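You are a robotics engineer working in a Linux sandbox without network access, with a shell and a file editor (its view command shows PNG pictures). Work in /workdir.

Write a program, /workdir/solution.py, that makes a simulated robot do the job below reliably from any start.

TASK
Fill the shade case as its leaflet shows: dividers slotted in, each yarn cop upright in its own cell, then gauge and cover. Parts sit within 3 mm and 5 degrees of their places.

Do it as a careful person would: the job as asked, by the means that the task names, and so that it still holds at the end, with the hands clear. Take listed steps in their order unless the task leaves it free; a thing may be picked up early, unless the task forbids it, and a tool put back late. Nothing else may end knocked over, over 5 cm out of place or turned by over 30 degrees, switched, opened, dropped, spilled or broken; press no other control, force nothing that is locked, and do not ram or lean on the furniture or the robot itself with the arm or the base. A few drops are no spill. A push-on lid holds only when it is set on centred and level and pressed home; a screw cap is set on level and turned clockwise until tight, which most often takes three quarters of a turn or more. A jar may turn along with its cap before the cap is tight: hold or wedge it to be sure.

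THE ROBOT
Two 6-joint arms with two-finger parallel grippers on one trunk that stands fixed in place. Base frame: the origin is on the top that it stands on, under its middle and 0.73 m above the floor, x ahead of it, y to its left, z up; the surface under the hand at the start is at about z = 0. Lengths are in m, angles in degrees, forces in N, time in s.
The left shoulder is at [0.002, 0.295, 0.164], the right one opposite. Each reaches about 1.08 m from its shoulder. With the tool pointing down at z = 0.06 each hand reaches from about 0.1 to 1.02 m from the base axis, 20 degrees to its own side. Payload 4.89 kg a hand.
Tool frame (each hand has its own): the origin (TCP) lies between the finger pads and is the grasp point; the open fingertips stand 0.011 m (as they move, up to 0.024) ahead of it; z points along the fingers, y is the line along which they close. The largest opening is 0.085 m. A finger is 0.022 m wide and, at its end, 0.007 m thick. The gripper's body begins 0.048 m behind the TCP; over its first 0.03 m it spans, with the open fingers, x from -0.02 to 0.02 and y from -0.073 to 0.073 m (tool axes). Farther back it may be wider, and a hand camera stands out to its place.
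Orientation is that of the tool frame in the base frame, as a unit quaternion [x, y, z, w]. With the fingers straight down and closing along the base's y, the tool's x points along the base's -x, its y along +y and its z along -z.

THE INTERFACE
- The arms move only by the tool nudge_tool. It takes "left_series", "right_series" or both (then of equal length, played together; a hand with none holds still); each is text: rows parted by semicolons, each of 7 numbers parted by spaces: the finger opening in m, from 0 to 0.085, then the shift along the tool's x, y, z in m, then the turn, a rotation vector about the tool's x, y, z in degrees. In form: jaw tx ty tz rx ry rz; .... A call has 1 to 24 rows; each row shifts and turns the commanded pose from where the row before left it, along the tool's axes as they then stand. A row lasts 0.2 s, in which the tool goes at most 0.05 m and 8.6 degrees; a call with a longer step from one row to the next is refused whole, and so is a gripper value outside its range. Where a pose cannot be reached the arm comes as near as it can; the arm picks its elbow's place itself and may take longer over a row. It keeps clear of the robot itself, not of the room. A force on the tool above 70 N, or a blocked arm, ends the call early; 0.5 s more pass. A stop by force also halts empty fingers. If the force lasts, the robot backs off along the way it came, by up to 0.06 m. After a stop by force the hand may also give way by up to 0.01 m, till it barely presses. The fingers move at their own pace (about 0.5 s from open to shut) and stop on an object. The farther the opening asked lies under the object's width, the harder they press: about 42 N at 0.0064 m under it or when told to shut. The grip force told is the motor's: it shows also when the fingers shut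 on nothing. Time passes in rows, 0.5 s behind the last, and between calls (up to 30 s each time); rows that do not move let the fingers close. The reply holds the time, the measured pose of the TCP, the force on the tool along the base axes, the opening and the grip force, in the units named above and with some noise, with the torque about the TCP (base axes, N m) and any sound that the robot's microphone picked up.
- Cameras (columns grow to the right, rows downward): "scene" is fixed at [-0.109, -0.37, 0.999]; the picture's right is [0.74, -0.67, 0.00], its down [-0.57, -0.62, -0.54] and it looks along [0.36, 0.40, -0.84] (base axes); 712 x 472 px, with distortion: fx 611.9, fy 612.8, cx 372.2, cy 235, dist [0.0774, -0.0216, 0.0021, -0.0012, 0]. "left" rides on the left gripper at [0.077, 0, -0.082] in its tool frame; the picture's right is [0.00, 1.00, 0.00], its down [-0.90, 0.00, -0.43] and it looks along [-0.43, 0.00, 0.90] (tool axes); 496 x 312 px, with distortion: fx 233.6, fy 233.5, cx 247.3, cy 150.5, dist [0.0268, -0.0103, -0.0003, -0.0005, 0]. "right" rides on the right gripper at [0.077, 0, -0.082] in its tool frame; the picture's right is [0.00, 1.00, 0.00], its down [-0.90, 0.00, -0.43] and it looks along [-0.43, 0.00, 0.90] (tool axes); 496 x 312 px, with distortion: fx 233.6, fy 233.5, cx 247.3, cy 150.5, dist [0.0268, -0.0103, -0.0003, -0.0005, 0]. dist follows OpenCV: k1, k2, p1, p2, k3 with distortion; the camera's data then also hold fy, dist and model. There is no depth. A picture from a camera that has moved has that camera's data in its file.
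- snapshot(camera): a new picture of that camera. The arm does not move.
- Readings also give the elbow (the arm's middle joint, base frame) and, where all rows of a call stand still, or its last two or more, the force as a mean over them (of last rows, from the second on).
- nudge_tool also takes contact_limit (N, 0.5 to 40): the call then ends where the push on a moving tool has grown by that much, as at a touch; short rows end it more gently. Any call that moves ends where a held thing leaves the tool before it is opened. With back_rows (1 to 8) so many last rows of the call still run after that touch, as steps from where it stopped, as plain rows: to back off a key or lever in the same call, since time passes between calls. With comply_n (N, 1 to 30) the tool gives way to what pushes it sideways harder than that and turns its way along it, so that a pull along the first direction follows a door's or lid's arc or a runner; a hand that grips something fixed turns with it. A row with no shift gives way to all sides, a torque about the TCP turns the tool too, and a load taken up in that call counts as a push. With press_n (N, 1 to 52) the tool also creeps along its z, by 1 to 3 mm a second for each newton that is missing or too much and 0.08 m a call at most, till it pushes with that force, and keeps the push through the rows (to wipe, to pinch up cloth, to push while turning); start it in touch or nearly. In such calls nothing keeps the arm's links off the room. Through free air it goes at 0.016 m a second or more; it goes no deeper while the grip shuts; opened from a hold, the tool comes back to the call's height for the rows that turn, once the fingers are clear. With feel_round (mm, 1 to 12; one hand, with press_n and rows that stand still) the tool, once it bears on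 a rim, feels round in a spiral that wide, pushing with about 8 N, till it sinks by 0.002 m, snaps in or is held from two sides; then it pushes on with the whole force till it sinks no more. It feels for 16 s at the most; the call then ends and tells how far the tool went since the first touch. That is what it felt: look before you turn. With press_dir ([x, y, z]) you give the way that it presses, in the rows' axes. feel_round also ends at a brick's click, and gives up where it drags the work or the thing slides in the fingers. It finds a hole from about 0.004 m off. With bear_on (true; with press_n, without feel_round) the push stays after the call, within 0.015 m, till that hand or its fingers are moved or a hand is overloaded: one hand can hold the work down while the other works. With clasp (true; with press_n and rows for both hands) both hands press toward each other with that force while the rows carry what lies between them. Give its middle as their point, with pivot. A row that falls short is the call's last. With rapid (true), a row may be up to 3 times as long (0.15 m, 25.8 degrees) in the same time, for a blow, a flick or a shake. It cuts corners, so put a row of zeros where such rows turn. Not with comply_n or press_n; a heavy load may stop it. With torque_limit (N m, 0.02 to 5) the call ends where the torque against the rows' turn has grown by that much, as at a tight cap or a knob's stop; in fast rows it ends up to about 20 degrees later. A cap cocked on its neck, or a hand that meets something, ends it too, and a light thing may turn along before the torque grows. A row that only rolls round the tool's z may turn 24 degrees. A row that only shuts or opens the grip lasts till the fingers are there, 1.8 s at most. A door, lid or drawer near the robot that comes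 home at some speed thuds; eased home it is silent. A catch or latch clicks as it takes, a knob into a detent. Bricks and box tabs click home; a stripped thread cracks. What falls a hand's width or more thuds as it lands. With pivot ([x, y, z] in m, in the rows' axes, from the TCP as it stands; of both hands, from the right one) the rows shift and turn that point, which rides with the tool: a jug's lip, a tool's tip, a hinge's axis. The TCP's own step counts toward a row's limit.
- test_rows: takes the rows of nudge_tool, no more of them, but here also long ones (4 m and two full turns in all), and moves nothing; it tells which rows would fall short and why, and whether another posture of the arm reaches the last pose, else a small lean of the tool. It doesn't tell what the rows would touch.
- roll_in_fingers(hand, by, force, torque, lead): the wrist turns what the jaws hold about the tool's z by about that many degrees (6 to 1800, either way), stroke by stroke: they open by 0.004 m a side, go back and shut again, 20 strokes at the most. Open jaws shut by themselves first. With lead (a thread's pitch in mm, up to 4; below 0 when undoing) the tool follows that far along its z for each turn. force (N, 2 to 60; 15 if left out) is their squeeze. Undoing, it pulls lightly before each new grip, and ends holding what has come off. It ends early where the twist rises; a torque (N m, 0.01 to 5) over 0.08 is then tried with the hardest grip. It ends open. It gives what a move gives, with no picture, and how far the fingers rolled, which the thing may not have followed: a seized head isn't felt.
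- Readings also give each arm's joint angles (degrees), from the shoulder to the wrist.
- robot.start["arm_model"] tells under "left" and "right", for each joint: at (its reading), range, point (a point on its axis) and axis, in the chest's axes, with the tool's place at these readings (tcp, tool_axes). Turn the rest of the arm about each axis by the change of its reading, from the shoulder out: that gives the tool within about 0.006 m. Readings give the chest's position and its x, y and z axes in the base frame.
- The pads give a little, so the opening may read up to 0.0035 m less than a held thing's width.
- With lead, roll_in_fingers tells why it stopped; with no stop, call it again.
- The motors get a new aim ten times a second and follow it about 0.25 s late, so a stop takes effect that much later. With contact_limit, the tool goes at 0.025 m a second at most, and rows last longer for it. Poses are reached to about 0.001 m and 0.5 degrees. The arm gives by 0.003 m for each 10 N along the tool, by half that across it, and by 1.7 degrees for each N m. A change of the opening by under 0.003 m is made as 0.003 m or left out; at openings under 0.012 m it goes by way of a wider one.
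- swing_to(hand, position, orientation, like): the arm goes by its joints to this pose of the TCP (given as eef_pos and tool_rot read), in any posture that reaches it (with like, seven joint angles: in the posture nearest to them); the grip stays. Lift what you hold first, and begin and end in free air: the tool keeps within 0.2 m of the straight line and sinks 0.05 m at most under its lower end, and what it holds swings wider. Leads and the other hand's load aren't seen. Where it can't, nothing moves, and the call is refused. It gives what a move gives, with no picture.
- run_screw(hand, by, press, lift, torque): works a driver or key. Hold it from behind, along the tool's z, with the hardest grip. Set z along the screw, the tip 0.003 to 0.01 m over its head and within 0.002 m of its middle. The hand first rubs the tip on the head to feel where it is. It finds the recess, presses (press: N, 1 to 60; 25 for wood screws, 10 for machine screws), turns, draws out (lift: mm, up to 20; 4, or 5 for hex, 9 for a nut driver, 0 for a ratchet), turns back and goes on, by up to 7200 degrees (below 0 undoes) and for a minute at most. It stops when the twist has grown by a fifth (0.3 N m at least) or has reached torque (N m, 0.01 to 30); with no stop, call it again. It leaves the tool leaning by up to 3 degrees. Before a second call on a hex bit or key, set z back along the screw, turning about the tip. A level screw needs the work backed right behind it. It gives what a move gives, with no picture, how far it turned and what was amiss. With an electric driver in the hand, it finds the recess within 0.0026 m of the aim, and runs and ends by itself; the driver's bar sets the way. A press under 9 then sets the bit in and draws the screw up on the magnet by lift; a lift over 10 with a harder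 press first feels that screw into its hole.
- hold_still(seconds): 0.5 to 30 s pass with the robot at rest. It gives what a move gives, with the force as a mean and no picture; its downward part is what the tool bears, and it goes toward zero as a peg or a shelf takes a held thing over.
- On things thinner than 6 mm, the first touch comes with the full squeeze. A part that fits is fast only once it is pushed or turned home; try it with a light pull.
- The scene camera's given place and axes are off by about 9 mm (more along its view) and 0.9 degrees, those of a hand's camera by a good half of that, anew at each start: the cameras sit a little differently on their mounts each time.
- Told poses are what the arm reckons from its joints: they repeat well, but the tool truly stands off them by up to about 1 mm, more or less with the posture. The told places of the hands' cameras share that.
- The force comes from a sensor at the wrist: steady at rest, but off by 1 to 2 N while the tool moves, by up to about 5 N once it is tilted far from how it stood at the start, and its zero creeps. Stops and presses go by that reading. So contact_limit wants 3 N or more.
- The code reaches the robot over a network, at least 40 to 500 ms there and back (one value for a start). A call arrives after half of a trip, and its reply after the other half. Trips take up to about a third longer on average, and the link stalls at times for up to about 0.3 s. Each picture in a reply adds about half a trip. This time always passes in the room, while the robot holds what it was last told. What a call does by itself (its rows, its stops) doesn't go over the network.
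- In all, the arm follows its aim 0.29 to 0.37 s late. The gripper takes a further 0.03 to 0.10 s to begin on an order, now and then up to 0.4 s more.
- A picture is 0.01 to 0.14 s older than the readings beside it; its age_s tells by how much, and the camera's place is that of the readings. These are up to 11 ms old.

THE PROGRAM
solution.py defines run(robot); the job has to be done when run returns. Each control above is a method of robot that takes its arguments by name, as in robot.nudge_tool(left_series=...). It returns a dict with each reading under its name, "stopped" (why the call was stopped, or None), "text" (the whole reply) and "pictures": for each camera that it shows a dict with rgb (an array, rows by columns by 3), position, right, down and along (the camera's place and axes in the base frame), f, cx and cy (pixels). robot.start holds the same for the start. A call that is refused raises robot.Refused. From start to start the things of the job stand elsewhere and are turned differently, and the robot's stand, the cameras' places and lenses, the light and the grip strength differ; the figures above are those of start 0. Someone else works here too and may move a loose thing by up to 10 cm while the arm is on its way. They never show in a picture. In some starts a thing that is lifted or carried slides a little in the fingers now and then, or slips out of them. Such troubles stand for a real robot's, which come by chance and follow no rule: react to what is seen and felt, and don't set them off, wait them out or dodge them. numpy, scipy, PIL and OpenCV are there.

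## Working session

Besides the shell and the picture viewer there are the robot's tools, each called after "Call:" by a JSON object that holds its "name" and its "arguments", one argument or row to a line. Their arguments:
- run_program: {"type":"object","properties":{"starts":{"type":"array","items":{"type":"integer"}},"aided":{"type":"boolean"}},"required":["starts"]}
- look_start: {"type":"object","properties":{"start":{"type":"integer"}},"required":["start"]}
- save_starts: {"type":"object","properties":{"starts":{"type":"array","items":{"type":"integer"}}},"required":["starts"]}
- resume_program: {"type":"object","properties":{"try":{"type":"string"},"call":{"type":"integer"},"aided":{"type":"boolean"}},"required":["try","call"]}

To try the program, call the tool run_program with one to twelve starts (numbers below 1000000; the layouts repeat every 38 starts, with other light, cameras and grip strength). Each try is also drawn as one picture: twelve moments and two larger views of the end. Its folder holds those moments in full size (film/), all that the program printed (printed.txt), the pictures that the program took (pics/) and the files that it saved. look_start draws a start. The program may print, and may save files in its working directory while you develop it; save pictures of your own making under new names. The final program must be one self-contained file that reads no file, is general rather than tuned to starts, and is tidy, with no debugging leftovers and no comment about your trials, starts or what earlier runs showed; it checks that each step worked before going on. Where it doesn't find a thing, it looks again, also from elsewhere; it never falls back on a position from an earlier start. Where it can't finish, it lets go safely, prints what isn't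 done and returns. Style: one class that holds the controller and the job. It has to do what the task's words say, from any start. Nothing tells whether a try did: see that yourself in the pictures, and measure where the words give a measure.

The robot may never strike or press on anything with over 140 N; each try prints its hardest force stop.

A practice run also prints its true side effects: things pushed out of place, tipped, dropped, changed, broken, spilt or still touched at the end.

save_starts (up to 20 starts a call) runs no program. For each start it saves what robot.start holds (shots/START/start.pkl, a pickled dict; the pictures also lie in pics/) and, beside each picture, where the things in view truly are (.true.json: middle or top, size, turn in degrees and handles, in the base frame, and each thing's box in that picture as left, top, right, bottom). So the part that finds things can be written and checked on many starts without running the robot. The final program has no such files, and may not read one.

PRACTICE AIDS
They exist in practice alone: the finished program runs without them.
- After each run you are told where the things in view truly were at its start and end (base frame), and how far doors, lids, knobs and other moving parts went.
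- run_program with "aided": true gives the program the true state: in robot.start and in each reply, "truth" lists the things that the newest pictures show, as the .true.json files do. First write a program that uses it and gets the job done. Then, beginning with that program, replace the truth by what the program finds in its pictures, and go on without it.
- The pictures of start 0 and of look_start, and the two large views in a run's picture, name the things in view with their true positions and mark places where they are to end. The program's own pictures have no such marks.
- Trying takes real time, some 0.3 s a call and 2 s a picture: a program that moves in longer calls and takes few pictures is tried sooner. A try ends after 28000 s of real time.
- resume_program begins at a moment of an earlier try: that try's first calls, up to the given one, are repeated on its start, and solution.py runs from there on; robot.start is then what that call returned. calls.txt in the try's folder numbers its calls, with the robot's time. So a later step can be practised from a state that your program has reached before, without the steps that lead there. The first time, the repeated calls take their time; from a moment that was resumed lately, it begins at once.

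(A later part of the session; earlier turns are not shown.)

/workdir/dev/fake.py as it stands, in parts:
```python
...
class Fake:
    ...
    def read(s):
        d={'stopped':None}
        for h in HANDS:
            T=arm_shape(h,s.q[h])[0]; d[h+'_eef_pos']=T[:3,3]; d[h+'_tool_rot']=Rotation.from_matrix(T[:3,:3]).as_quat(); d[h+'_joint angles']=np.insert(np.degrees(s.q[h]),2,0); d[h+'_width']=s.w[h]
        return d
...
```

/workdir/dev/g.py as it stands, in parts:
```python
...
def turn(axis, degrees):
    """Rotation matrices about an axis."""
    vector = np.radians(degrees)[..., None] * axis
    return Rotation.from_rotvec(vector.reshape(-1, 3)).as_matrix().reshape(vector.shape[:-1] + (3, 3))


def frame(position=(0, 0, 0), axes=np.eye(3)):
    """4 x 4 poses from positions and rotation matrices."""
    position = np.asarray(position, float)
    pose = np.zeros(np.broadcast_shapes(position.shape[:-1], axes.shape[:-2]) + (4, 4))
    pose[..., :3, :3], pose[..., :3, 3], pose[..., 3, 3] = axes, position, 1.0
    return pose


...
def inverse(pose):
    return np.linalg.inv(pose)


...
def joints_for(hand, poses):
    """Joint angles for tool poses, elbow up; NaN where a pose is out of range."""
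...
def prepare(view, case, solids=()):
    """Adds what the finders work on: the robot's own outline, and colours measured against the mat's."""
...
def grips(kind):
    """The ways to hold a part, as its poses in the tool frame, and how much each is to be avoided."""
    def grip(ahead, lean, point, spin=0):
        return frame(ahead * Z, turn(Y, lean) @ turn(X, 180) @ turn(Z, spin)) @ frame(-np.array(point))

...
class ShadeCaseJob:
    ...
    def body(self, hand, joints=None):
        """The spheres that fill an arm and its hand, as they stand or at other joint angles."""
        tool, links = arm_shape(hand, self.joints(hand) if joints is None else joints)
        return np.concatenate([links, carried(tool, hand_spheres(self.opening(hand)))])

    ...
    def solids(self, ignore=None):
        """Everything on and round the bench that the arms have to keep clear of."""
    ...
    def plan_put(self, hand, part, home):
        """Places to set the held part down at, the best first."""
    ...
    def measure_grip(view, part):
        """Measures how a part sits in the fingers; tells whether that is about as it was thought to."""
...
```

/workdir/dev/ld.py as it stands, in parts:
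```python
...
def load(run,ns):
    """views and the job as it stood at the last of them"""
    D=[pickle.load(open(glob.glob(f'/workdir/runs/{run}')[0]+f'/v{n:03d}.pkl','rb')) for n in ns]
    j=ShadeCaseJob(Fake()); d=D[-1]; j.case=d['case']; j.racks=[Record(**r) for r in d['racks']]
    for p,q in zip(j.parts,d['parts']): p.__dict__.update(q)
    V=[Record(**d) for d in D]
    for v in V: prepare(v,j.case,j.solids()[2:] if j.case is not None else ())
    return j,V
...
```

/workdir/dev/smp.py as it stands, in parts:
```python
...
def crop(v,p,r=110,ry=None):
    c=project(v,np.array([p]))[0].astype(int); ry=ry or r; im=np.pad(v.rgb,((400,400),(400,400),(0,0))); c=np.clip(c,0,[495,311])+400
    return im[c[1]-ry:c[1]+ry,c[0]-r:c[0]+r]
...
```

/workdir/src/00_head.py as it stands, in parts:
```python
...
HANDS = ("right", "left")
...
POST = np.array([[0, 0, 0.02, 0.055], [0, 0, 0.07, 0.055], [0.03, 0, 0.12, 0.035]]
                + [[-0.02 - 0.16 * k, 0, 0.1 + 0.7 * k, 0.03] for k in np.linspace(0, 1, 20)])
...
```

Call:
{"name": "run_program", "arguments": {
  "starts": [104],
  "aided": true
}}

```text
start 104: the program ran to its end; ended at 1732 s after 780 calls; force stops 0; side effects: none; picture: runs/033_start104/film.png
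truly, at the start (base frame, m): long divider middle [0.225, 0.32, 0.026], turned -90.0 degrees; long divider middle [0.275, 0.32, 0.026], turned -90.0 degrees; short divider middle [0.42, -0.12, 0.026], turned 0.0 degrees; short divider middle [0.42, -0.16, 0.026], turned 0.0 degrees; short divider middle [0.42, -0.2, 0.026], turned 0.0 degrees; red yarn cop middle [0.304, -0.324, 0.044], turned 43.0 degrees; pink yarn cop middle [0.227, -0.26, 0.044], turned 7.0 degrees; orange yarn cop middle [0.194, 0.085, 0.044], turned 156.0 degrees; yellow yarn cop middle [0.333, -0.25, 0.044], turned -41.0 degrees; blue yarn cop middle [0.19, -0.023, 0.044], turned -141.0 degrees; purple yarn cop middle [0.496, -0.038, 0.044], turned -150.0 degrees; white yarn cop middle [0.534, -0.24, 0.044], turned 99.0 degrees; grey yarn cop middle [0.491, -0.337, 0.044], turned -137.0 degrees; brown yarn cop middle [0.329, -0.446, 0.018], turned 1.0 degrees; brass wraps gauge middle [0.33, 0.34, 0.032], turned -90.0 degrees; clear case cover middle [0.47, 0.315, 0.062], turned -90.0 degrees
truly, at the end (base frame, m): long divider middle [0.329, 0.04, 0.032], turned -90.0 degrees; long divider middle [0.379, 0.04, 0.032], turned -90.0 degrees; short divider middle [0.354, 0.04, 0.032], turned 0.0 degrees; short divider middle [0.354, -0.01, 0.032], turned 0.0 degrees; short divider middle [0.354, 0.09, 0.032], turned 0.0 degrees; red yarn cop middle [0.405, 0.115, 0.052], turned 72.0 degrees; pink yarn cop middle [0.403, 0.066, 0.052], turned 19.0 degrees; orange yarn cop middle [0.404, 0.015, 0.052], turned 133.0 degrees; yellow yarn cop middle [0.404, -0.035, 0.052], turned -41.0 degrees; green yarn cop middle [0.355, 0.116, 0.052], turned 154.0 degrees; teal yarn cop middle [0.355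, 0.065, 0.052], turned -79.0 degrees; blue yarn cop middle [0.354, 0.015, 0.052], turned -140.0 degrees; purple yarn cop middle [0.355, -0.035, 0.052], turned -133.0 degrees; white yarn cop middle [0.304, 0.115, 0.052], turned 131.0 degrees; grey yarn cop middle [0.304, 0.065, 0.052], turned -63.0 degrees; brown yarn cop middle [0.306, 0.014, 0.052], turned 151.0 degrees
The case is filled and covered.
```

```bash
cd /workdir; grep -n -A60 'PLAN black' runs/033_start104/log.txt | grep -v '      \.' | head -90 | cut -c1-260;  dev/pd -c "
from PIL import Image
import glob
W=Image.new('RGB',(4*450,3*400))
for i,s in enumerate(range(100,112)):
    im=Image.open(f'/workdir/runs/032_start{s}/film.png')
    f=sorted(glob.glob(f'/workdir/runs/032_start{s}/film/*'))[-1]
    im=Image.open(f).crop((170,90,470,357)).resize((450,400),Image.LANCZOS)
    W.paste(im,(450*(i%4),400*(i//4)))
W.save('/workdir/dev/v/t.png')
"
```

```text
253:[550 1193s] PLAN black cop [ 122.6 -294.1   18. ] ['left lay lean-125 cost9.9'] cpu3.4
254-   confirm v62 black cop True sh1.00/48 moved [ 1.7  0.5 -0. ] 
255-   SHORT straight<pick<advance<run  left [ -8.3  -0.5 -12.1] q [  63.   44.   78.  105.   59. -118.] F [0.1, -1.3, -1.7]
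256-   pick None None
257-[566 1241s] identify v63-64 cpu0 missing: [] black cop [ 122.  -293.7   18. ] z0.00
258:[566 1241s] PLAN black cop [ 122.  -293.7   18. ] ['left lay lean95 cost11.5'] cpu2.2
259-   confirm v65 black cop True sh0.98/55 moved [ 0.3 -0.1 -0. ] err[ 0.3  0.2 -0. ] tilt90/90
260-   SHORT straight<pick<advance<run  left [ -0.6  -3.4 -10.9] q [ 72.  35.  96. 144.  81.  74.] F [0.8, 0.8, 0.3]
261-   pick None None
262-[581 1283s] identify v66-68 cpu0 missing: [] black cop [ 122.1 -293.7   18. ] z0.00
263:[581 1283s] PLAN black cop [ 122.1 -293.7   18. ] ['right lay lean-110 cost11.5'] cpu1.4
264-   confirm v69 black cop True sh1.00/47 moved [-0.2  0.1  0. ] err[-0.   0.4  0. ] tilt90/90
265-   pick right w36.0 lean-110
266-   grip v70 False sh0.00/32 [-2.2 -0.5  6.4] -17.5 
267-   grip v71 True sh0.83/30 [2.8 0.4 0.5] -2.4 
268-   down True [1.  0.2 1.6]
269:[601 1332s] PLAN black cop [ 255.9 -190.1   27. ] ['right home lean-55 cost2.9'] cpu0.4
270-   confirm v72 black cop True sh1.00/52 moved [ 0.7 -1.5  0. ] err[-0.3  0.4  0. ] tilt90/90
271-   pick right w35.4 lean-55
272-   grip v73 True sh0.95/43 [ 0.5  0.1 -0.9] 0.8 
273-   down True [-0.5 -0.2  0.1]
274-[630 1401s] MEASURE v78 case [-1.2  0.7] red -0.8,-1.5 pin -0.8,0.6 ora 0.4,-0.4 yel 2.1,0.7 gre 0.9,0.4 tea 0.4,-0.3 blu 1.9,-0.8 pur 1.7,-1.9 whi -0.5,-0.3 gre 1.3,-1.8 bro 0.9,-0.8 bla 0.4,-0.9
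275-   pinch yellow cop 45 True
276-   pinch blue cop 45 True
277-   pinch purple cop 45 True
278-   pinch grey cop 45 True
279-   pinch yellow cop 135 True
280-   pinch blue cop 135 True
281-[681 1511s] MEASURE v83 case [0.2 0.2] red -0.7,-1.6 pin -0.9,0.5 ora 0.2,-0.7 yel -0.2,-0.3 gre 1.1,0.2 tea 0.3,-0.3 blu -0.3,0.0 pur 0.0,-0.3 whi -0.3,-0.4 gre -0.2,-0.6 bro 1.0,-0.8 bla 0.2,-0.6
282-   pinch red cop 135 True
283-[698 1551s] MEASURE v88 case [-0.3  0. ] red 0.4,-0.2 pin -0.7,0.4 ora 0.5,-0.5 yel 0.2,-0.3 gre 1.1,0.7 tea 0.5,-0.2 blu -0.3,0.1 pur 0.1,-0.1 whi -0.6,-0.3 gre -0.2,-0.5 bro 1.0,-1.0 bla -0.3,-0.8
284-[698 1551s] PLAN gauge [329.5 339.9  32.2] ['right home lean0 cost1.2'] cpu0.6
285-   confirm v89 gauge True sh0.80/45 moved [ 0.1 -0.   0. ] err[-0.4 -0.2  0.2] tilt0/0
286-   pick right w4.8 lean-0
287-   grip v90 True sh0.94/18 [-1.2  0.  -0. ] -0.0 
307-   slot True calls 24 [ 0.2  0.4 -0.6]
308-   verify v91 gauge True sh0.85/48 [ 0.5 -0.5  0.2] 
309-[749 1657s] MEASURE v96 case [ 0.4 -0.7] red 0.1,-0.2 pin -1.0,1.0 ora 0.2,-0.2 yel -0.0,-0.0 gre 1.1,0.8 tea 0.3,0.1 blu -0.2,0.4 pur -0.0,-0.0 whi -0.3,-0.2 gre -0.3,-0.3 bro 1.0,-0.4 bla 0.1,-0.6
310-[749 1657s] PLAN cover [470.4 315.1  61.9] ['right home lean0 cost0.3'] cpu0.5
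311-   confirm v97 cover True sh0.65/164 moved [-0.4 -1.   0.3] 
312-   pick right w27.5 lean0
313-   grip v98 True sh0.78/148 [-0.3  1.2 -0.7] 0.1 
314-   down True [-0.  -0.3  0.7]
315-   verify v99 cover True sh0.80/181 [-0.2  1.4  0.2] 
316-AUDIT [] [ 0.3 -0.2  0.1] 0.04 brown cop [ 2.  -1.   0.5] tilt0 yaw151.0 gauge [ 0.6  0.1 -0.5] tilt0 yaw-90.0 cover unseen
317-[780 1732s] END []
```

View /workdir/dev/v/t.png

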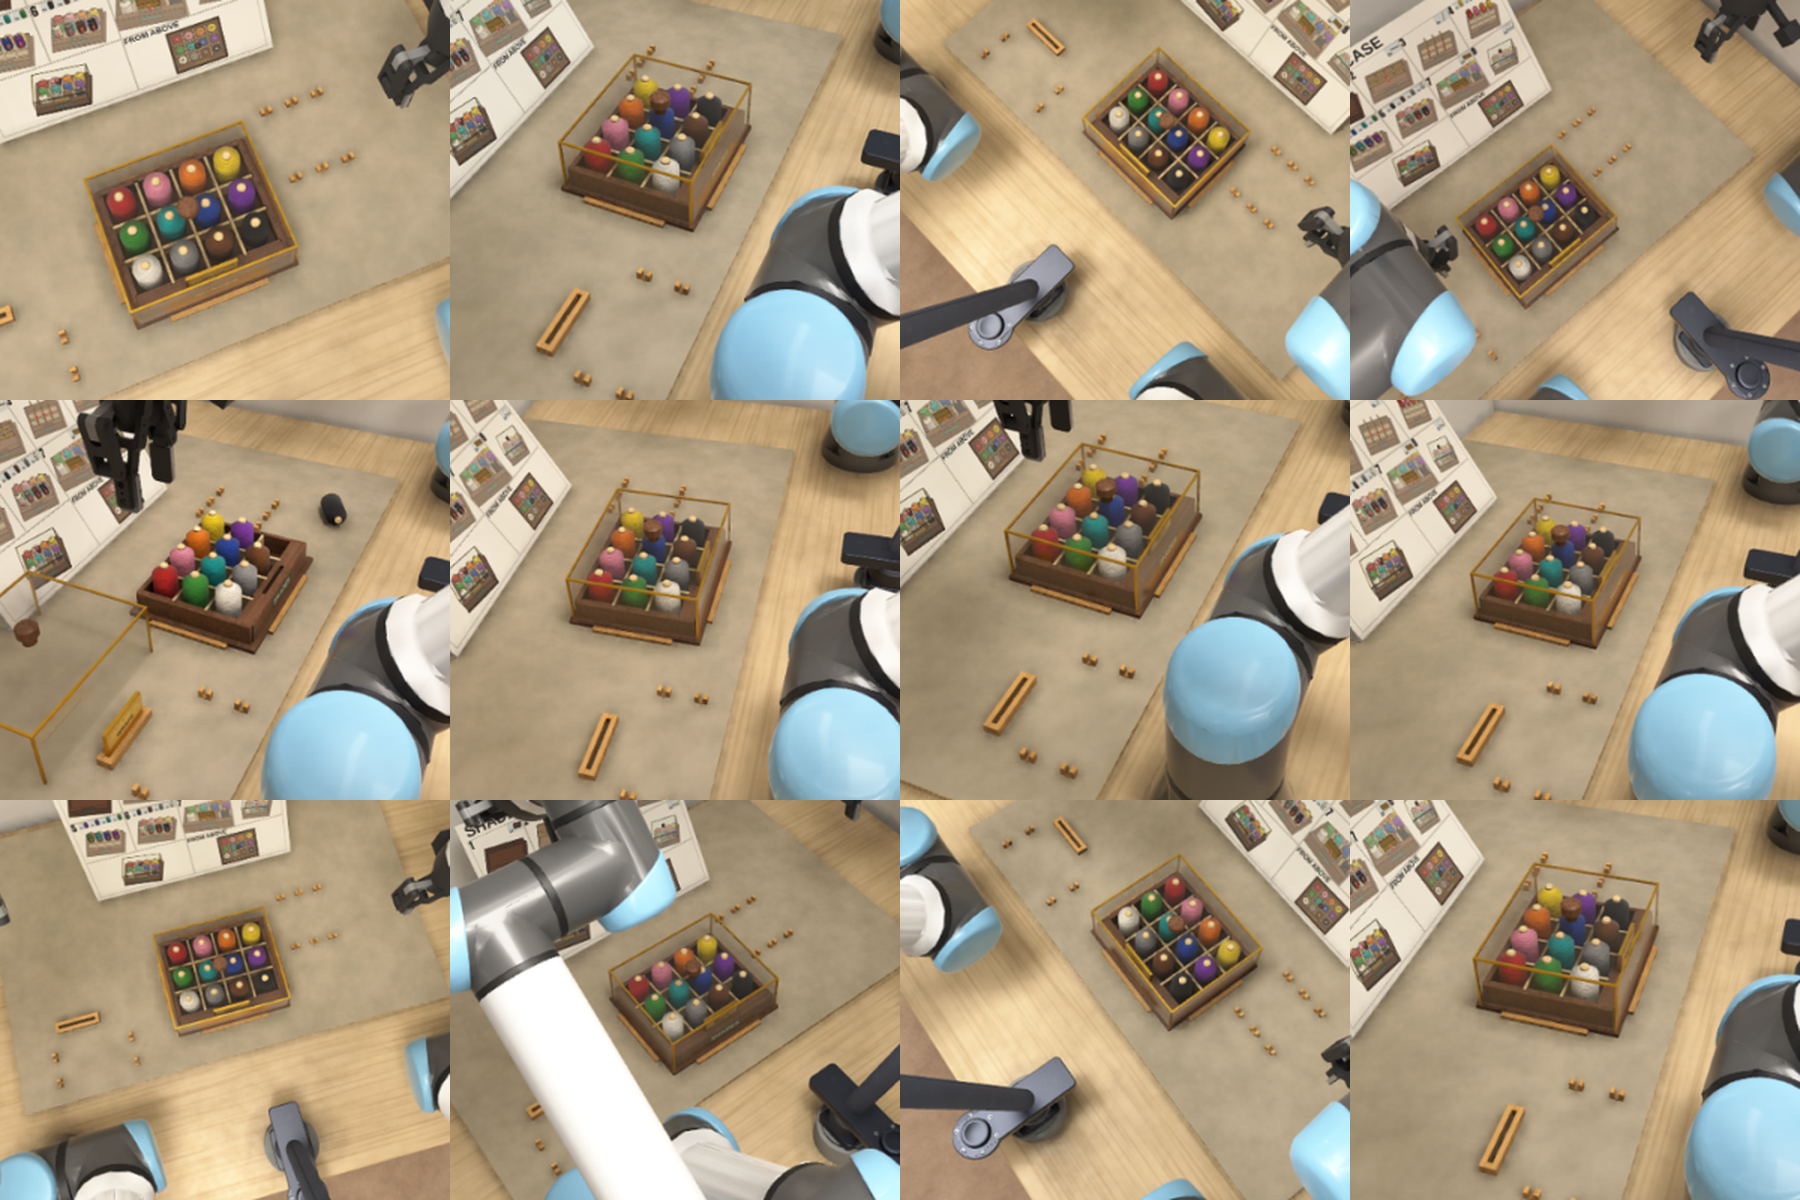

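```bash
cd /workdir/dev; cat t_plan.py; cat ld.py; cat ../src/50_motion.py; cat ../runs/032_start104/pics/625_right.json
```

```text
from fake import *
t0=time.time(); from collections import Counter; cnt=Counter()
S={**pickle.load(open('/tmp/id0.pkl','rb')),**pickle.load(open('/tmp/id1.pkl','rb'))}
for n in eval(sys.argv[1]):
    if n not in S: continue
    r=Fake(); j=ShadeCaseJob(r); j.case,poses=S[n]; out=[]
    for p,q in zip(j.parts,poses): p.pose=q
    for p in j.parts:
        if p.pose is None: p.pose=j.case@p.home; p.done=True; continue
        seq=[]; p0=p.pose
        for k in range(4):
            p.last=p.pose; pls=j.plan(p)
            if not pls: seq.append('NONE'); break
            for i,pl in enumerate(pls):
                h=pl.hand; pose=p.pose@pl.turned; w=way_in(p.kind,pose,pose@inverse(pl.grip)); j.jaw[h]=TAKE[p.kind]
                ok=j.go(h,w[0],pl.rest)
                if ok: break
            if p.kind not in('cop','cover'): j.racks+=rack(p.kind,p.pose)
            r.q[h]=joints_for(h,w[-1]); r.w[h]=j.jaw[h]=WIDTH[p.kind]; j.state=r.read(); j.held[h]=p; p.grip=pl.grip; p.pose=None; j.rest[h]=None
            for i2,q in enumerate(j.plan_put(h,p,True)):
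                t=q.target; w=way_out(p.kind,t,t@inverse(pl.grip)); ok2=j.go(h,w[0],q.rest)
                if ok2: break
            r.q[h]=joints_for(h,w[-1]); j.state=r.read(); j.held[h]=None; p.pose=t
            lean=np.degrees(np.arctan2(pl.grip[0,2],-pl.grip[2,2]))
            seq.append(f"{h[0]}{q.to[0]}{lean:.0f}/{pl.cost:.1f}"+(f'#{i}'*(i>0) if ok else '!go')+(f'##{i2}'*(i2>0) if ok2 else '!put')); cnt[h[0]+q.to]+=1
            if q.to=='home': break
        s=' '.join(seq)
        if 'NONE' in s or '!' in s or '#' in s or len(seq)>2 or (p.kind in('gauge','cover') and pl.cost>3): out.append(f"{p.name.split()[0]}({p0[0,3]:.2f},{p0[1,3]:.2f},{'lie' if p0[2,2]<.5 else 'up'}) {s}")
        p.pose=j.case@p.home; p.done=True
    if out: print(n,r.rows,out,flush=True)
print(cnt,time.time()-t0)
from fake import *
def load(run,ns):
    """views and the job as it stood at the last of them"""
    D=[pickle.load(open(glob.glob(f'/workdir/runs/{run}')[0]+f'/v{n:03d}.pkl','rb')) for n in ns]
    j=ShadeCaseJob(Fake()); d=D[-1]; j.case=d['case']; j.racks=[Record(**r) for r in d['racks']]
    for p,q in zip(j.parts,d['parts']): p.__dict__.update(q)
    V=[Record(**d) for d in D]
    for v in V: prepare(v,j.case,j.solids()[2:] if j.case is not None else ())
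    return j,V
def draw(v,pose,kind,col=(255,0,255),im=None):
    im=v.rgb.copy() if im is None else im
    pts=YARN if kind=='cop' else hull(kind)[:,:3]
    for p in project(v,apply(pose,pts)): cv2.circle(im,(int(round(p[0])),int(round(p[1]))),0,col,-1)
    return im
def show(run,ns,c=3,sc=1.0):
    tile([pickle.load(open(glob.glob(f'/workdir/runs/{run}')[0]+f'/v{n:03d}.pkl','rb'))['rgb'][::-1,::-1] for n in ns],c,sc,ns)
if __name__=='__main__': show(sys.argv[1],list(eval(sys.argv[2])),int(sys.argv[3]) if len(sys.argv)>3 else 3,float(sys.argv[4]) if len(sys.argv)>4 else 1.0)


class Unfinished(Exception):
    """The job cannot be carried on."""


class ShadeCaseJob:
    """Drives the two arms, keeps track of the parts on the bench and fills the case."""

    def __init__(self, robot):
        self.robot = robot
        self.state = robot.start
        self.random = np.random.default_rng(0)
        self.aim = {hand: self.measured(hand) for hand in HANDS}
        self.jaw = {hand: OPEN for hand in HANDS}
        self.held = {hand: None for hand in HANDS}
        self.rest = {hand: None for hand in HANDS}
        self.mount = {hand: np.eye(4) for hand in HANDS}
        self.case = None
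        self.parts = parts_in_order()
        self.racks = []
        self.trued = False
        self.barred = {hand: [np.full(3, np.inf)] for hand in HANDS}

    # ------------------------------------------------------------ moving

    def measured(self, hand):
        return frame(self.state[hand + "_eef_pos"], Rotation.from_quat(self.state[hand + "_tool_rot"]).as_matrix())

    def joints(self, hand):
        return np.radians(np.delete(self.state[hand + "_joint angles"], 2))

    def opening(self, hand):
        return self.state[hand + "_width"]

    def send(self, hand, poses, still=0, **options):
        """Plays poses as rows, then stands still for some rows; tells whether all of them ran."""
        poses = np.concatenate([poses, np.repeat(poses[-1:], still, 0)])
        for rows in np.array_split(poses, -(-len(poses) // 24)):
            steps = np.hstack(difference(np.concatenate([self.aim[hand][None], rows[:-1]]), rows))
            text = "; ".join(" ".join(f"{value:.6f}" for value in (self.jaw[hand], *step)) for step in steps)
            try:
                self.state = self.robot.nudge_tool(**{hand + "_series": text}, **options)
            except self.robot.Refused:
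                return False
            ended = self.state["stopped"] or not close(rows[-1], self.measured(hand), 0.008, 4)
            self.aim[hand], self.rest[hand] = self.measured(hand) if ended else rows[-1], None
            if ended:
                self.barred[hand] += [] if self.state["stopped"] else [wrist_of(rows[-1])]
                return False
        return True

    def straight(self, hand, goal, step=0.025, **options):
        shift, rotation = difference(self.aim[hand], goal)
        count = int(max(np.linalg.norm(shift) / step, np.linalg.norm(rotation) / 6)) + 1
        return self.send(hand, between(self.aim[hand], goal, np.arange(1, count + 1) / count), **options)

    def position(self, hand, goal):
        """Takes the tool, in free air, to a pose as exactly as it goes."""
        for _ in range(3):
            if not self.straight(hand, goal, still=1):
                return False
            shift, rotation = difference(goal, self.measured(hand))
            if np.abs(shift).max() < 0.0005 and np.abs(rotation).max() < 0.3:
                break
            self.aim[hand] = self.measured(hand)
        return True

    def set_jaw(self, hand, opening):
        self.jaw[hand] = opening
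        if not self.send(hand, self.aim[hand][None], still=1):
            self.send(hand, self.aim[hand][None], still=3)

    def travel(self, hand, goal):
        """Takes the arm to these joint angles by a way that is clear of everything; tells whether it got there."""
        corners = None if np.isnan(goal).any() else self.route(hand, goal)
        if corners is None:
            return False
        legs = []
        for way in map(joint_line, corners, corners[1:]):
            poses = arm_shape(hand, way)[0]
            shift, rotation = difference(poses[:-1], poses[1:])
            rows = np.r_[0, np.cumsum(np.maximum(np.linalg.norm(shift, axis=1) / 0.045, np.linalg.norm(rotation, axis=1) / 8))]
            marks = np.interp(np.linspace(0, rows[-1] + 2, int(rows[-1]) + 4)[1:], [0, 1.5, rows[-1] + 1.0, rows[-1] + 2],
                              [0, min(0.5, rows[-1] / 3), max(rows[-1] - 0.2, rows[-1] / 2), rows[-1]])
            legs.append(np.stack([np.interp(marks, rows, angles) for angles in way.T], 1))
        self.aim[hand] = self.measured(hand)
        return self.send(hand, arm_shape(hand, np.concatenate(legs))[0], still=2)

    def route(self, hand, goal):
        """The corners, as joint angles, of a way from here to the goal that keeps clear of everything, or None."""
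        ends, load = np.stack([self.joints(hand), goal]), self.held[hand]
        spheres = hand_spheres(max(self.opening(hand), self.jaw[hand]))
        spheres = np.r_[spheres, carried(load.grip, hull(load.kind))] if load else spheres
        solids, other = self.solids(load), self.other_arm(hand)

        def margins(joints):
            moving, room = self.clearance(hand, joints, spheres, solids)
            return np.stack([room, gap_between(moving, other) - 0.012, underside(moving) - CLEAR + 0.01], 1)

        def free(joints):
            gone = np.linalg.norm(arm_shape(hand, joints)[0][:, :3, 3] - end_poses[:, None, :3, 3], axis=-1)
            needed = np.minimum((at_ends[:, None] + gone[..., None] * [0.1, 0.1, 0.5]).min(0), 0.015) - 0.004
            return (margins(joints) > needed).all(1)

        def reaches(a, b):
            return free(joint_line(a, b)[::5]).all() and free(joint_line(a, b)).all()

        def grow(tree, towards):
            branch = min(tree, key=lambda branch: np.linalg.norm((branch[-1] - towards) * JOINT_WEIGHTS))
            line = joint_line(branch[-1], towards)
            blocked = next((k for k in range(0, len(line), 6) if not free(line[k:k + 6]).all()), None)
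            if blocked != 0:
                tree.append(branch + [towards if blocked is None else line[blocked - 2]])
            return blocked is None

        end_poses, at_ends = arm_shape(hand, ends)[0], margins(ends)
        raised = [joints_for(hand, frame(height * Z) @ end_poses) for height in (0.03, 0.07, 0.15)]
        for detour in [[]] + [[pair[side]] for pair in raised[:2] for side in (0, 1)] + [list(pair) for pair in raised]:
            corners = [ends[0], *detour, ends[1]]
            if np.isfinite(corners).all() and all(map(reaches, corners, corners[1:])):
                return corners
        trees = [[ends[0]]], [[ends[1]]]
        for count in range(400):
            near, far = trees[count % 2], trees[1 - count % 2]
            swing, size = self.random.normal(0, 0.35, 6), len(near)
            swing[3:] += [swing[1] + swing[2], 0, 0]
            middle = ends[0] + (ends[1] - ends[0]) * self.random.uniform(0, 1, 6)
            swing += (RESTS[0] - middle) * self.random.uniform(0, 0.5) * [0, 1, 1, 1, 1, 0]
            grow(near, np.clip(middle + swing, JOINT_LOW, JOINT_HIGH))
            if len(near) > size and grow(far, near[-1][-1]):
                rest, corners = trees[0][-1] + trees[1][-1][-2::-1], [ends[0]]
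                while len(rest) > 1:
                    rest = rest[next(k for k in range(len(rest) - 1, 0, -1) if k == 1 or reaches(rest[0], rest[k])):]
                    corners.append(rest[0])
                return corners
        return None

    def body(self, hand, joints=None):
        """The spheres that fill an arm and its hand, as they stand or at other joint angles."""
        tool, links = arm_shape(hand, self.joints(hand) if joints is None else joints)
        return np.concatenate([links, carried(tool, hand_spheres(self.opening(hand)))])

    def other_arm(self, hand, joints=None):
        """The spheres of the other arm, and of what it holds, that this one has to keep clear of."""
        other = other_hand(hand)
        spheres, load = self.body(other, joints), joints is None and self.held[other]
        spheres[:8, 3] += BASE_MARGIN
        return np.r_[spheres, carried(self.measured(other) @ load.grip, hull(load.kind))] if load else spheres

    @staticmethod
    def clearance(hand, joints, spheres, solids):
        """For rows of joint angles: the spheres that move, and how far they stay from the solids, the post and the arm itself."""
        tool, links = arm_shape(hand, joints)
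        moving = np.concatenate([links[:, 8:], carried(tool, spheres)], 1)
        own = gap_between(moving[:, 20:], links[:, :16]) - 0.027
        room = distance_to(solids, moving[..., :3]) - moving[..., 3]
        room[:, 21:23] -= WRIST_MARGIN
        elbow = gap_between(links[:, 19:20], POST) - ELBOW_MARGIN
        return moving, np.min([own, elbow, gap_between(moving, POST) - 0.003, room.min(1)], 0)

    def solids(self, ignore=None):
        """Everything on and round the bench that the arms have to keep clear of."""
        if self.case is None:
            return [solid(frame((0.5, 0, 0)), (2, 2, 0.24)), solid(frame((0.5, -1.02, 0)), (2, 1, 2)),
                    solid(frame((1.2, 0, 0)), (1, 2, 2)), solid(frame((0.68, 0, 0)), (0.3, 0.7, 0.6))]
        loose = [shape for part in self.parts if part.pose is not None and part is not ignore
                 for shape in shapes(part.kind, part.pose, 0.006 * part.done)]
        return fixtures(self.case) + self.racks + loose

    def rests(self, hand):
        """The places where an arm can wait, as indices into RESTS; the one where it is comes first."""
        free = self.clearance(hand, RESTS, hand_spheres(OPEN), self.solids())[1] > 0.015
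        return sorted(np.flatnonzero(free), key=lambda index: index != self.rest[hand])

    def park(self, hand, rest=None):
        """Takes an arm out of the way; tells whether it got there."""
        for index in self.rests(hand) if rest is None else [rest]:
            if self.rest[hand] == index or self.travel(hand, RESTS[index]):
                self.rest[hand] = index
                return True
        return False

    def go(self, hand, pose, rest):
        """Travels to a tool pose, with the other arm waiting at that rest."""
        other = other_hand(hand)
        return ((self.park(other, rest) or (not self.held[hand] and self.park(hand) and self.park(other, rest)))
                and self.travel(hand, joints_for(hand, pose)))

    # ------------------------------------------------------------ looking

    def snap(self, hand):
        """A picture from a hand's camera, with all that is needed to measure in it."""
        picture = self.robot.snapshot(camera=hand)["pictures"][hand]
        axes = Rotation.from_matrix(np.transpose([picture[name] for name in ("right", "down", "along")])).as_matrix()
        tool = self.measured(hand)
        view = Record(rgb=np.asarray(picture["rgb"]), told=frame(tool[:3, 3] + tool[:3, :3] @ CAMERA_AT, axes), tool=tool,
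                      focal=np.array([picture["f"], picture.get("fy", picture["f"])]),
                      centre=np.array([picture["cx"], picture["cy"]]), dist=np.array(picture.get("dist", [0.0] * 5)),
                      robot=np.concatenate([POST] + [self.body(side) for side in HANDS]))
        view.pose = view.told @ self.mount[hand]
        prepare(view, self.case, self.solids()[2:] if self.case is not None else ())
        return view

    def look(self, hand, target, offset, pan=0):
        """A picture with target pan degrees from its middle, from as near to target + offset as can be, or None."""
        self.park(other_hand(hand))
        self.jaw[hand] = OPEN
        distance, wanted = np.linalg.norm(offset), -unit(np.asarray(offset, float))
        sights = unit(wanted + np.r_[np.zeros((1, 3)), self.random.normal(0, 0.22, (40, 3))])
        sights, rolls = np.repeat(sights, 18, 0), np.tile(np.arange(0, 360, 20), len(sights))
        flat = unit(np.cross(sights, turn(Z, rolls) @ X))
        axes = np.stack([np.cross(flat, sights), flat, sights], -1) @ turn(X, pan) @ turn(Y, 30)
        joints = joints_for(hand, frame(target - distance * sights - axes @ CAMERA_AT, axes))
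        cost = 4 * np.arccos(np.clip(sights @ wanted, -1, 1)) + 0.5 * np.arccos(np.clip(-axes[:, 2, 2], -1, 1)) \
            + 0.3 * np.abs(joints - self.joints(hand)).max(1)
        order = np.array([index for index in np.argsort(cost) if np.isfinite(cost[index])][:300], int)
        if not len(order):
            return None
        moving, room = self.clearance(hand, joints[order], hand_spheres(OPEN), self.solids())
        lines = target - np.linspace(0.1, 0.8, 8)[:, None] * distance * sights[order][:, None]
        lines = np.concatenate([lines, np.full(lines.shape[:2] + (1,), 0.02)], -1)
        other = self.other_arm(hand)
        good = np.min([gap_between(lines, arm_shape(hand, joints[order])[1][:, :28]), gap_between(lines, other), room - 0.012,
                       gap_between(moving, other) - 0.025, underside(moving) - CLEAR], 0) > 0
        for index in order[good][:3]:
            if self.travel(hand, joints[index]):
                return self.snap(hand)
        return None

    def looks(self, hand, sights):
        """The pictures that can be had of these sights, each given as for look."""
        return [view for view in (self.look(hand, *sight) for sight in sights) if view]

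    def either_looks(self, sights, swap=False):
        """The same, each picture by the nearer hand or else by the other one; swap turns that order round."""
        views = []
        for target, offset in sights:
            first = HANDS[int(target[1] > 0.15) ^ swap]
            views += self.looks(first, [(target, offset)]) or self.looks(other_hand(first), [(target, offset)])
        return views
{"position": [0.3231, -0.3102, 0.1577], "right": [-0.8589, -0.5117, 0.0233], "down": [-0.2334, 0.4315, 0.8714], "along": [-0.456, 0.7429, -0.4901], "f": 233.6, "cx": 247.3, "cy": 150.5, "fy": 233.5, "dist": [0.0268, -0.0103, -0.0003, -0.0005, 0], "model": "radial", "age_s": 0.015}
```

```bash
cd /workdir/dev; cat > /tmp/t1.py <<'E'
from ld import *
import json
j,V=load('033_start104',[70]); v=V[0]
p=[q for q in j.parts if q.name=='black cop'][0]
print('grip',p.grip.round(3), v.hand)
d=json.load(open('/workdir/runs/032_start104/pics/625_right.json'))
from PIL import Image
rgb=np.array(Image.open('/workdir/runs/032_start104/pics/625_right.png').convert('RGB'))
axes=Rotation.from_matrix(np.transpose([d[k] for k in('right','down','along')])).as_matrix()
cam=inverse(v.tool)@v.told
told=frame(d['position'],axes); tool=told@inverse(cam)
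w=Record(rgb=rgb,told=told,tool=tool,focal=v.focal,centre=v.centre,dist=v.dist,robot=v.robot,pose=told@inverse(v.told)@v.pose)
j.robot.q['right']=joints_for('right',tool); j.robot.w['right']=0.036; j.state=j.robot.read()
w.robot=np.concatenate([POST]+[j.body(s) for s in HANDS])
prepare(w,j.case,j.solids()[2:])
lean=lambda g: np.degrees(np.arctan2(g[0,2],-g[2,2]))
G=grips('cop')[0]
j.held['right']=p
print([ (i,round(lean(g))) for i,g in enumerate(G)])
g0=p.grip.copy()
for g in (g0,G[16],G[18],G[20],G[22],G[24]):
    p.grip=g.copy(); r=j.measure_grip(w,p)
    print(round(lean(g)),r,round(lean(p.grip)),p.grip[:3,3].round(4),[(q.to,round(q.cost,1)) for q in j.plan_put('right',p,True)[:2]])
for name,g in (('mid',G[16]),('foot',G[20])):
  for dz in (0,0.006,0.012):
    out=[]
    for a in range(-70,71,10):
        p.grip=frame((0,0,dz+0.012),turn(Y,a))@frame(-0.012*Z)@g
        pl=j.plan_put('right',p,True); out.append(f"{lean(p.grip):.0f}:"+(f"{pl[0].to[0]}{pl[0].cost:.0f}" if pl else 'NONE'))
    print(name,dz,*out)
E
./pd /tmp/t1.py
```

```text
grip [[-0.3  0.  -0.9 -0. ]
 [ 0.  -1.  -0.  -0. ]
 [-0.9 -0.   0.3  0. ]
 [ 0.   0.   0.   1. ]] right
[(0, 0), (1, -12), (2, 12), (3, -25), (4, 25), (5, -40), (6, 40), (7, -55), (8, 55), (9, -70), (10, 70), (11, -80), (12, 80), (13, -95), (14, 95), (15, -110), (16, 110), (17, -125), (18, 125), (19, -110), (20, 110), (21, -125), (22, 125), (23, -140), (24, 140), (25, -155), (26, 155)]
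-110 False -133 [-0.  0.  0.] [('lay', np.float64(5.7)), ('lay', np.float64(6.0))]
110 True 110 [-0.  0.  0.] [('lay', np.float64(5.0)), ('lay', np.float64(5.2))]
125 True 125 [-0.  0.  0.] [('lay', np.float64(5.1)), ('lay', np.float64(5.5))]
110 True 110 [ 0. -0.  0.] [('lay', np.float64(5.0)), ('lay', np.float64(5.3))]
125 True 125 [ 0. -0.  0.] [('lay', np.float64(5.3)), ('lay', np.float64(5.6))]
140 True 140 [ 0. -0.  0.] [('lay', np.float64(5.6)), ('lay', np.float64(5.6))]
mid 0 180:NONE 170:NONE 160:NONE 150:l5 140:l5 130:l5 120:l5 110:l5 100:l5 90:l5 80:l5 70:s4 60:s4 50:s4 40:h2
mid 0.006 180:NONE 170:NONE 160:NONE 150:l5 140:l5 130:l5 120:l5 110:l5 100:l5 90:l5 80:l5 70:s4 60:h1 50:h1 40:h1
mid 0.012 180:NONE 170:NONE 160:NONE 150:l5 140:l5 130:l5 120:l5 110:l5 100:l5 90:l5 80:l5 70:s4 60:h1 50:h0 40:h0
foot 0 180:NONE 170:NONE 160:NONE 150:l5 140:l5 130:l5 120:l5 110:l5 100:l5 90:l5 80:l5 70:l5 60:l5 50:l5 40:l6
foot 0.006 180:NONE 170:NONE 160:NONE 150:l5 140:l5 130:l5 120:l5 110:l5 100:l5 90:l5 80:l5 70:l5 60:l5 50:l5 40:s5
foot 0.012 180:NONE 170:NONE 160:NONE 150:l5 140:l5 130:l5 120:l5 110:l5 100:l5 90:l5 80:l5 70:l5 60:l5 50:s5 40:s4
```

```bash
cd /workdir/dev; sed -i 's/for g in (g0,G\[16\],G\[18\],G\[20\],G\[22\],G\[24\])/for g in (g0,G[15],G[17],G[19],G[21],G[23])/; s/(('"'mid'"',G\[16\]),('"'foot'"',G\[20\]))/(('"'mid'"',G[15]),)/' /tmp/t1.py; sed -i 's/p.grip\[:3,3\].round(4)/p.grip[:3,3]*1e3,LASTFIT[0].share/' /tmp/t1.py; ./pd /tmp/t1.py
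```

```text
grip [[-0.3  0.  -0.9 -0. ]
 [ 0.  -1.  -0.  -0. ]
 [-0.9 -0.   0.3  0. ]
 [ 0.   0.   0.   1. ]] right
[(0, 0), (1, -12), (2, 12), (3, -25), (4, 25), (5, -40), (6, 40), (7, -55), (8, 55), (9, -70), (10, 70), (11, -80), (12, 80), (13, -95), (14, 95), (15, -110), (16, 110), (17, -125), (18, 125), (19, -110), (20, 110), (21, -125), (22, 125), (23, -140), (24, 140), (25, -155), (26, 155)]Traceback (most recent call last):
  File "/tmp/t1.py", line 23, in <module>
    print(round(lean(g)),r,round(lean(p.grip)),p.grip[:3,3]*1e3,LASTFIT[0].share,[(q.to,round(q.cost,1)) for q in j.plan_put('right',p,True)[:2]])
                                                                ^^^^^^^
NameError: name 'LASTFIT' is not defined
```

```bash
cd /workdir/dev; sed -i 's/,LASTFIT\[0\].share//' /tmp/t1.py; ./pd /tmp/t1.py
```

```text
grip [[-0.3  0.  -0.9 -0. ]
 [ 0.  -1.  -0.  -0. ]
 [-0.9 -0.   0.3  0. ]
 [ 0.   0.   0.   1. ]] right
[(0, 0), (1, -12), (2, 12), (3, -25), (4, 25), (5, -40), (6, 40), (7, -55), (8, 55), (9, -70), (10, 70), (11, -80), (12, 80), (13, -95), (14, 95), (15, -110), (16, 110), (17, -125), (18, 125), (19, -110), (20, 110), (21, -125), (22, 125), (23, -140), (24, 140), (25, -155), (26, 155)]
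-110 False -133 [-22.2   0.4  34.6] [('lay', np.float64(5.7)), ('lay', np.float64(6.0))]
-110 True -110 [12.2  0.  11.6] [('lay', np.float64(4.9)), ('lay', np.float64(5.0))]
-125 True -125 [10.6  0.   8.5] [('lay', np.float64(5.2)), ('lay', np.float64(5.5))]
-110 False -132 [-15.6   0.3  28.9] [('lay', np.float64(5.6)), ('lay', np.float64(5.9))]
-125 True -125 [-17.2  -0.   28. ] [('lay', np.float64(5.3)), ('lay', np.float64(5.6))]
-140 True -140 [-14.9   0.1  32. ] [('lay', np.float64(6.2)), ('lay', np.float64(7.1))]
mid 0 -40:h2 -50:s4 -60:l5 -70:l5 -80:l5 -90:l5 -100:l5 -110:l5 -120:l5 -130:l5 -140:l5 -150:NONE -160:NONE -170:NONE -180:NONE
mid 0.006 -40:h1 -50:h1 -60:h1 -70:l5 -80:l5 -90:l5 -100:l5 -110:l5 -120:l5 -130:l5 -140:l5 -150:NONE -160:NONE -170:NONE -180:NONE
mid 0.012 -40:h0 -50:h0 -60:h1 -70:l5 -80:l5 -90:l5 -100:l5 -110:l5 -120:l5 -130:l5 -140:l5 -150:NONE -160:NONE -170:NONE -180:NONE
```

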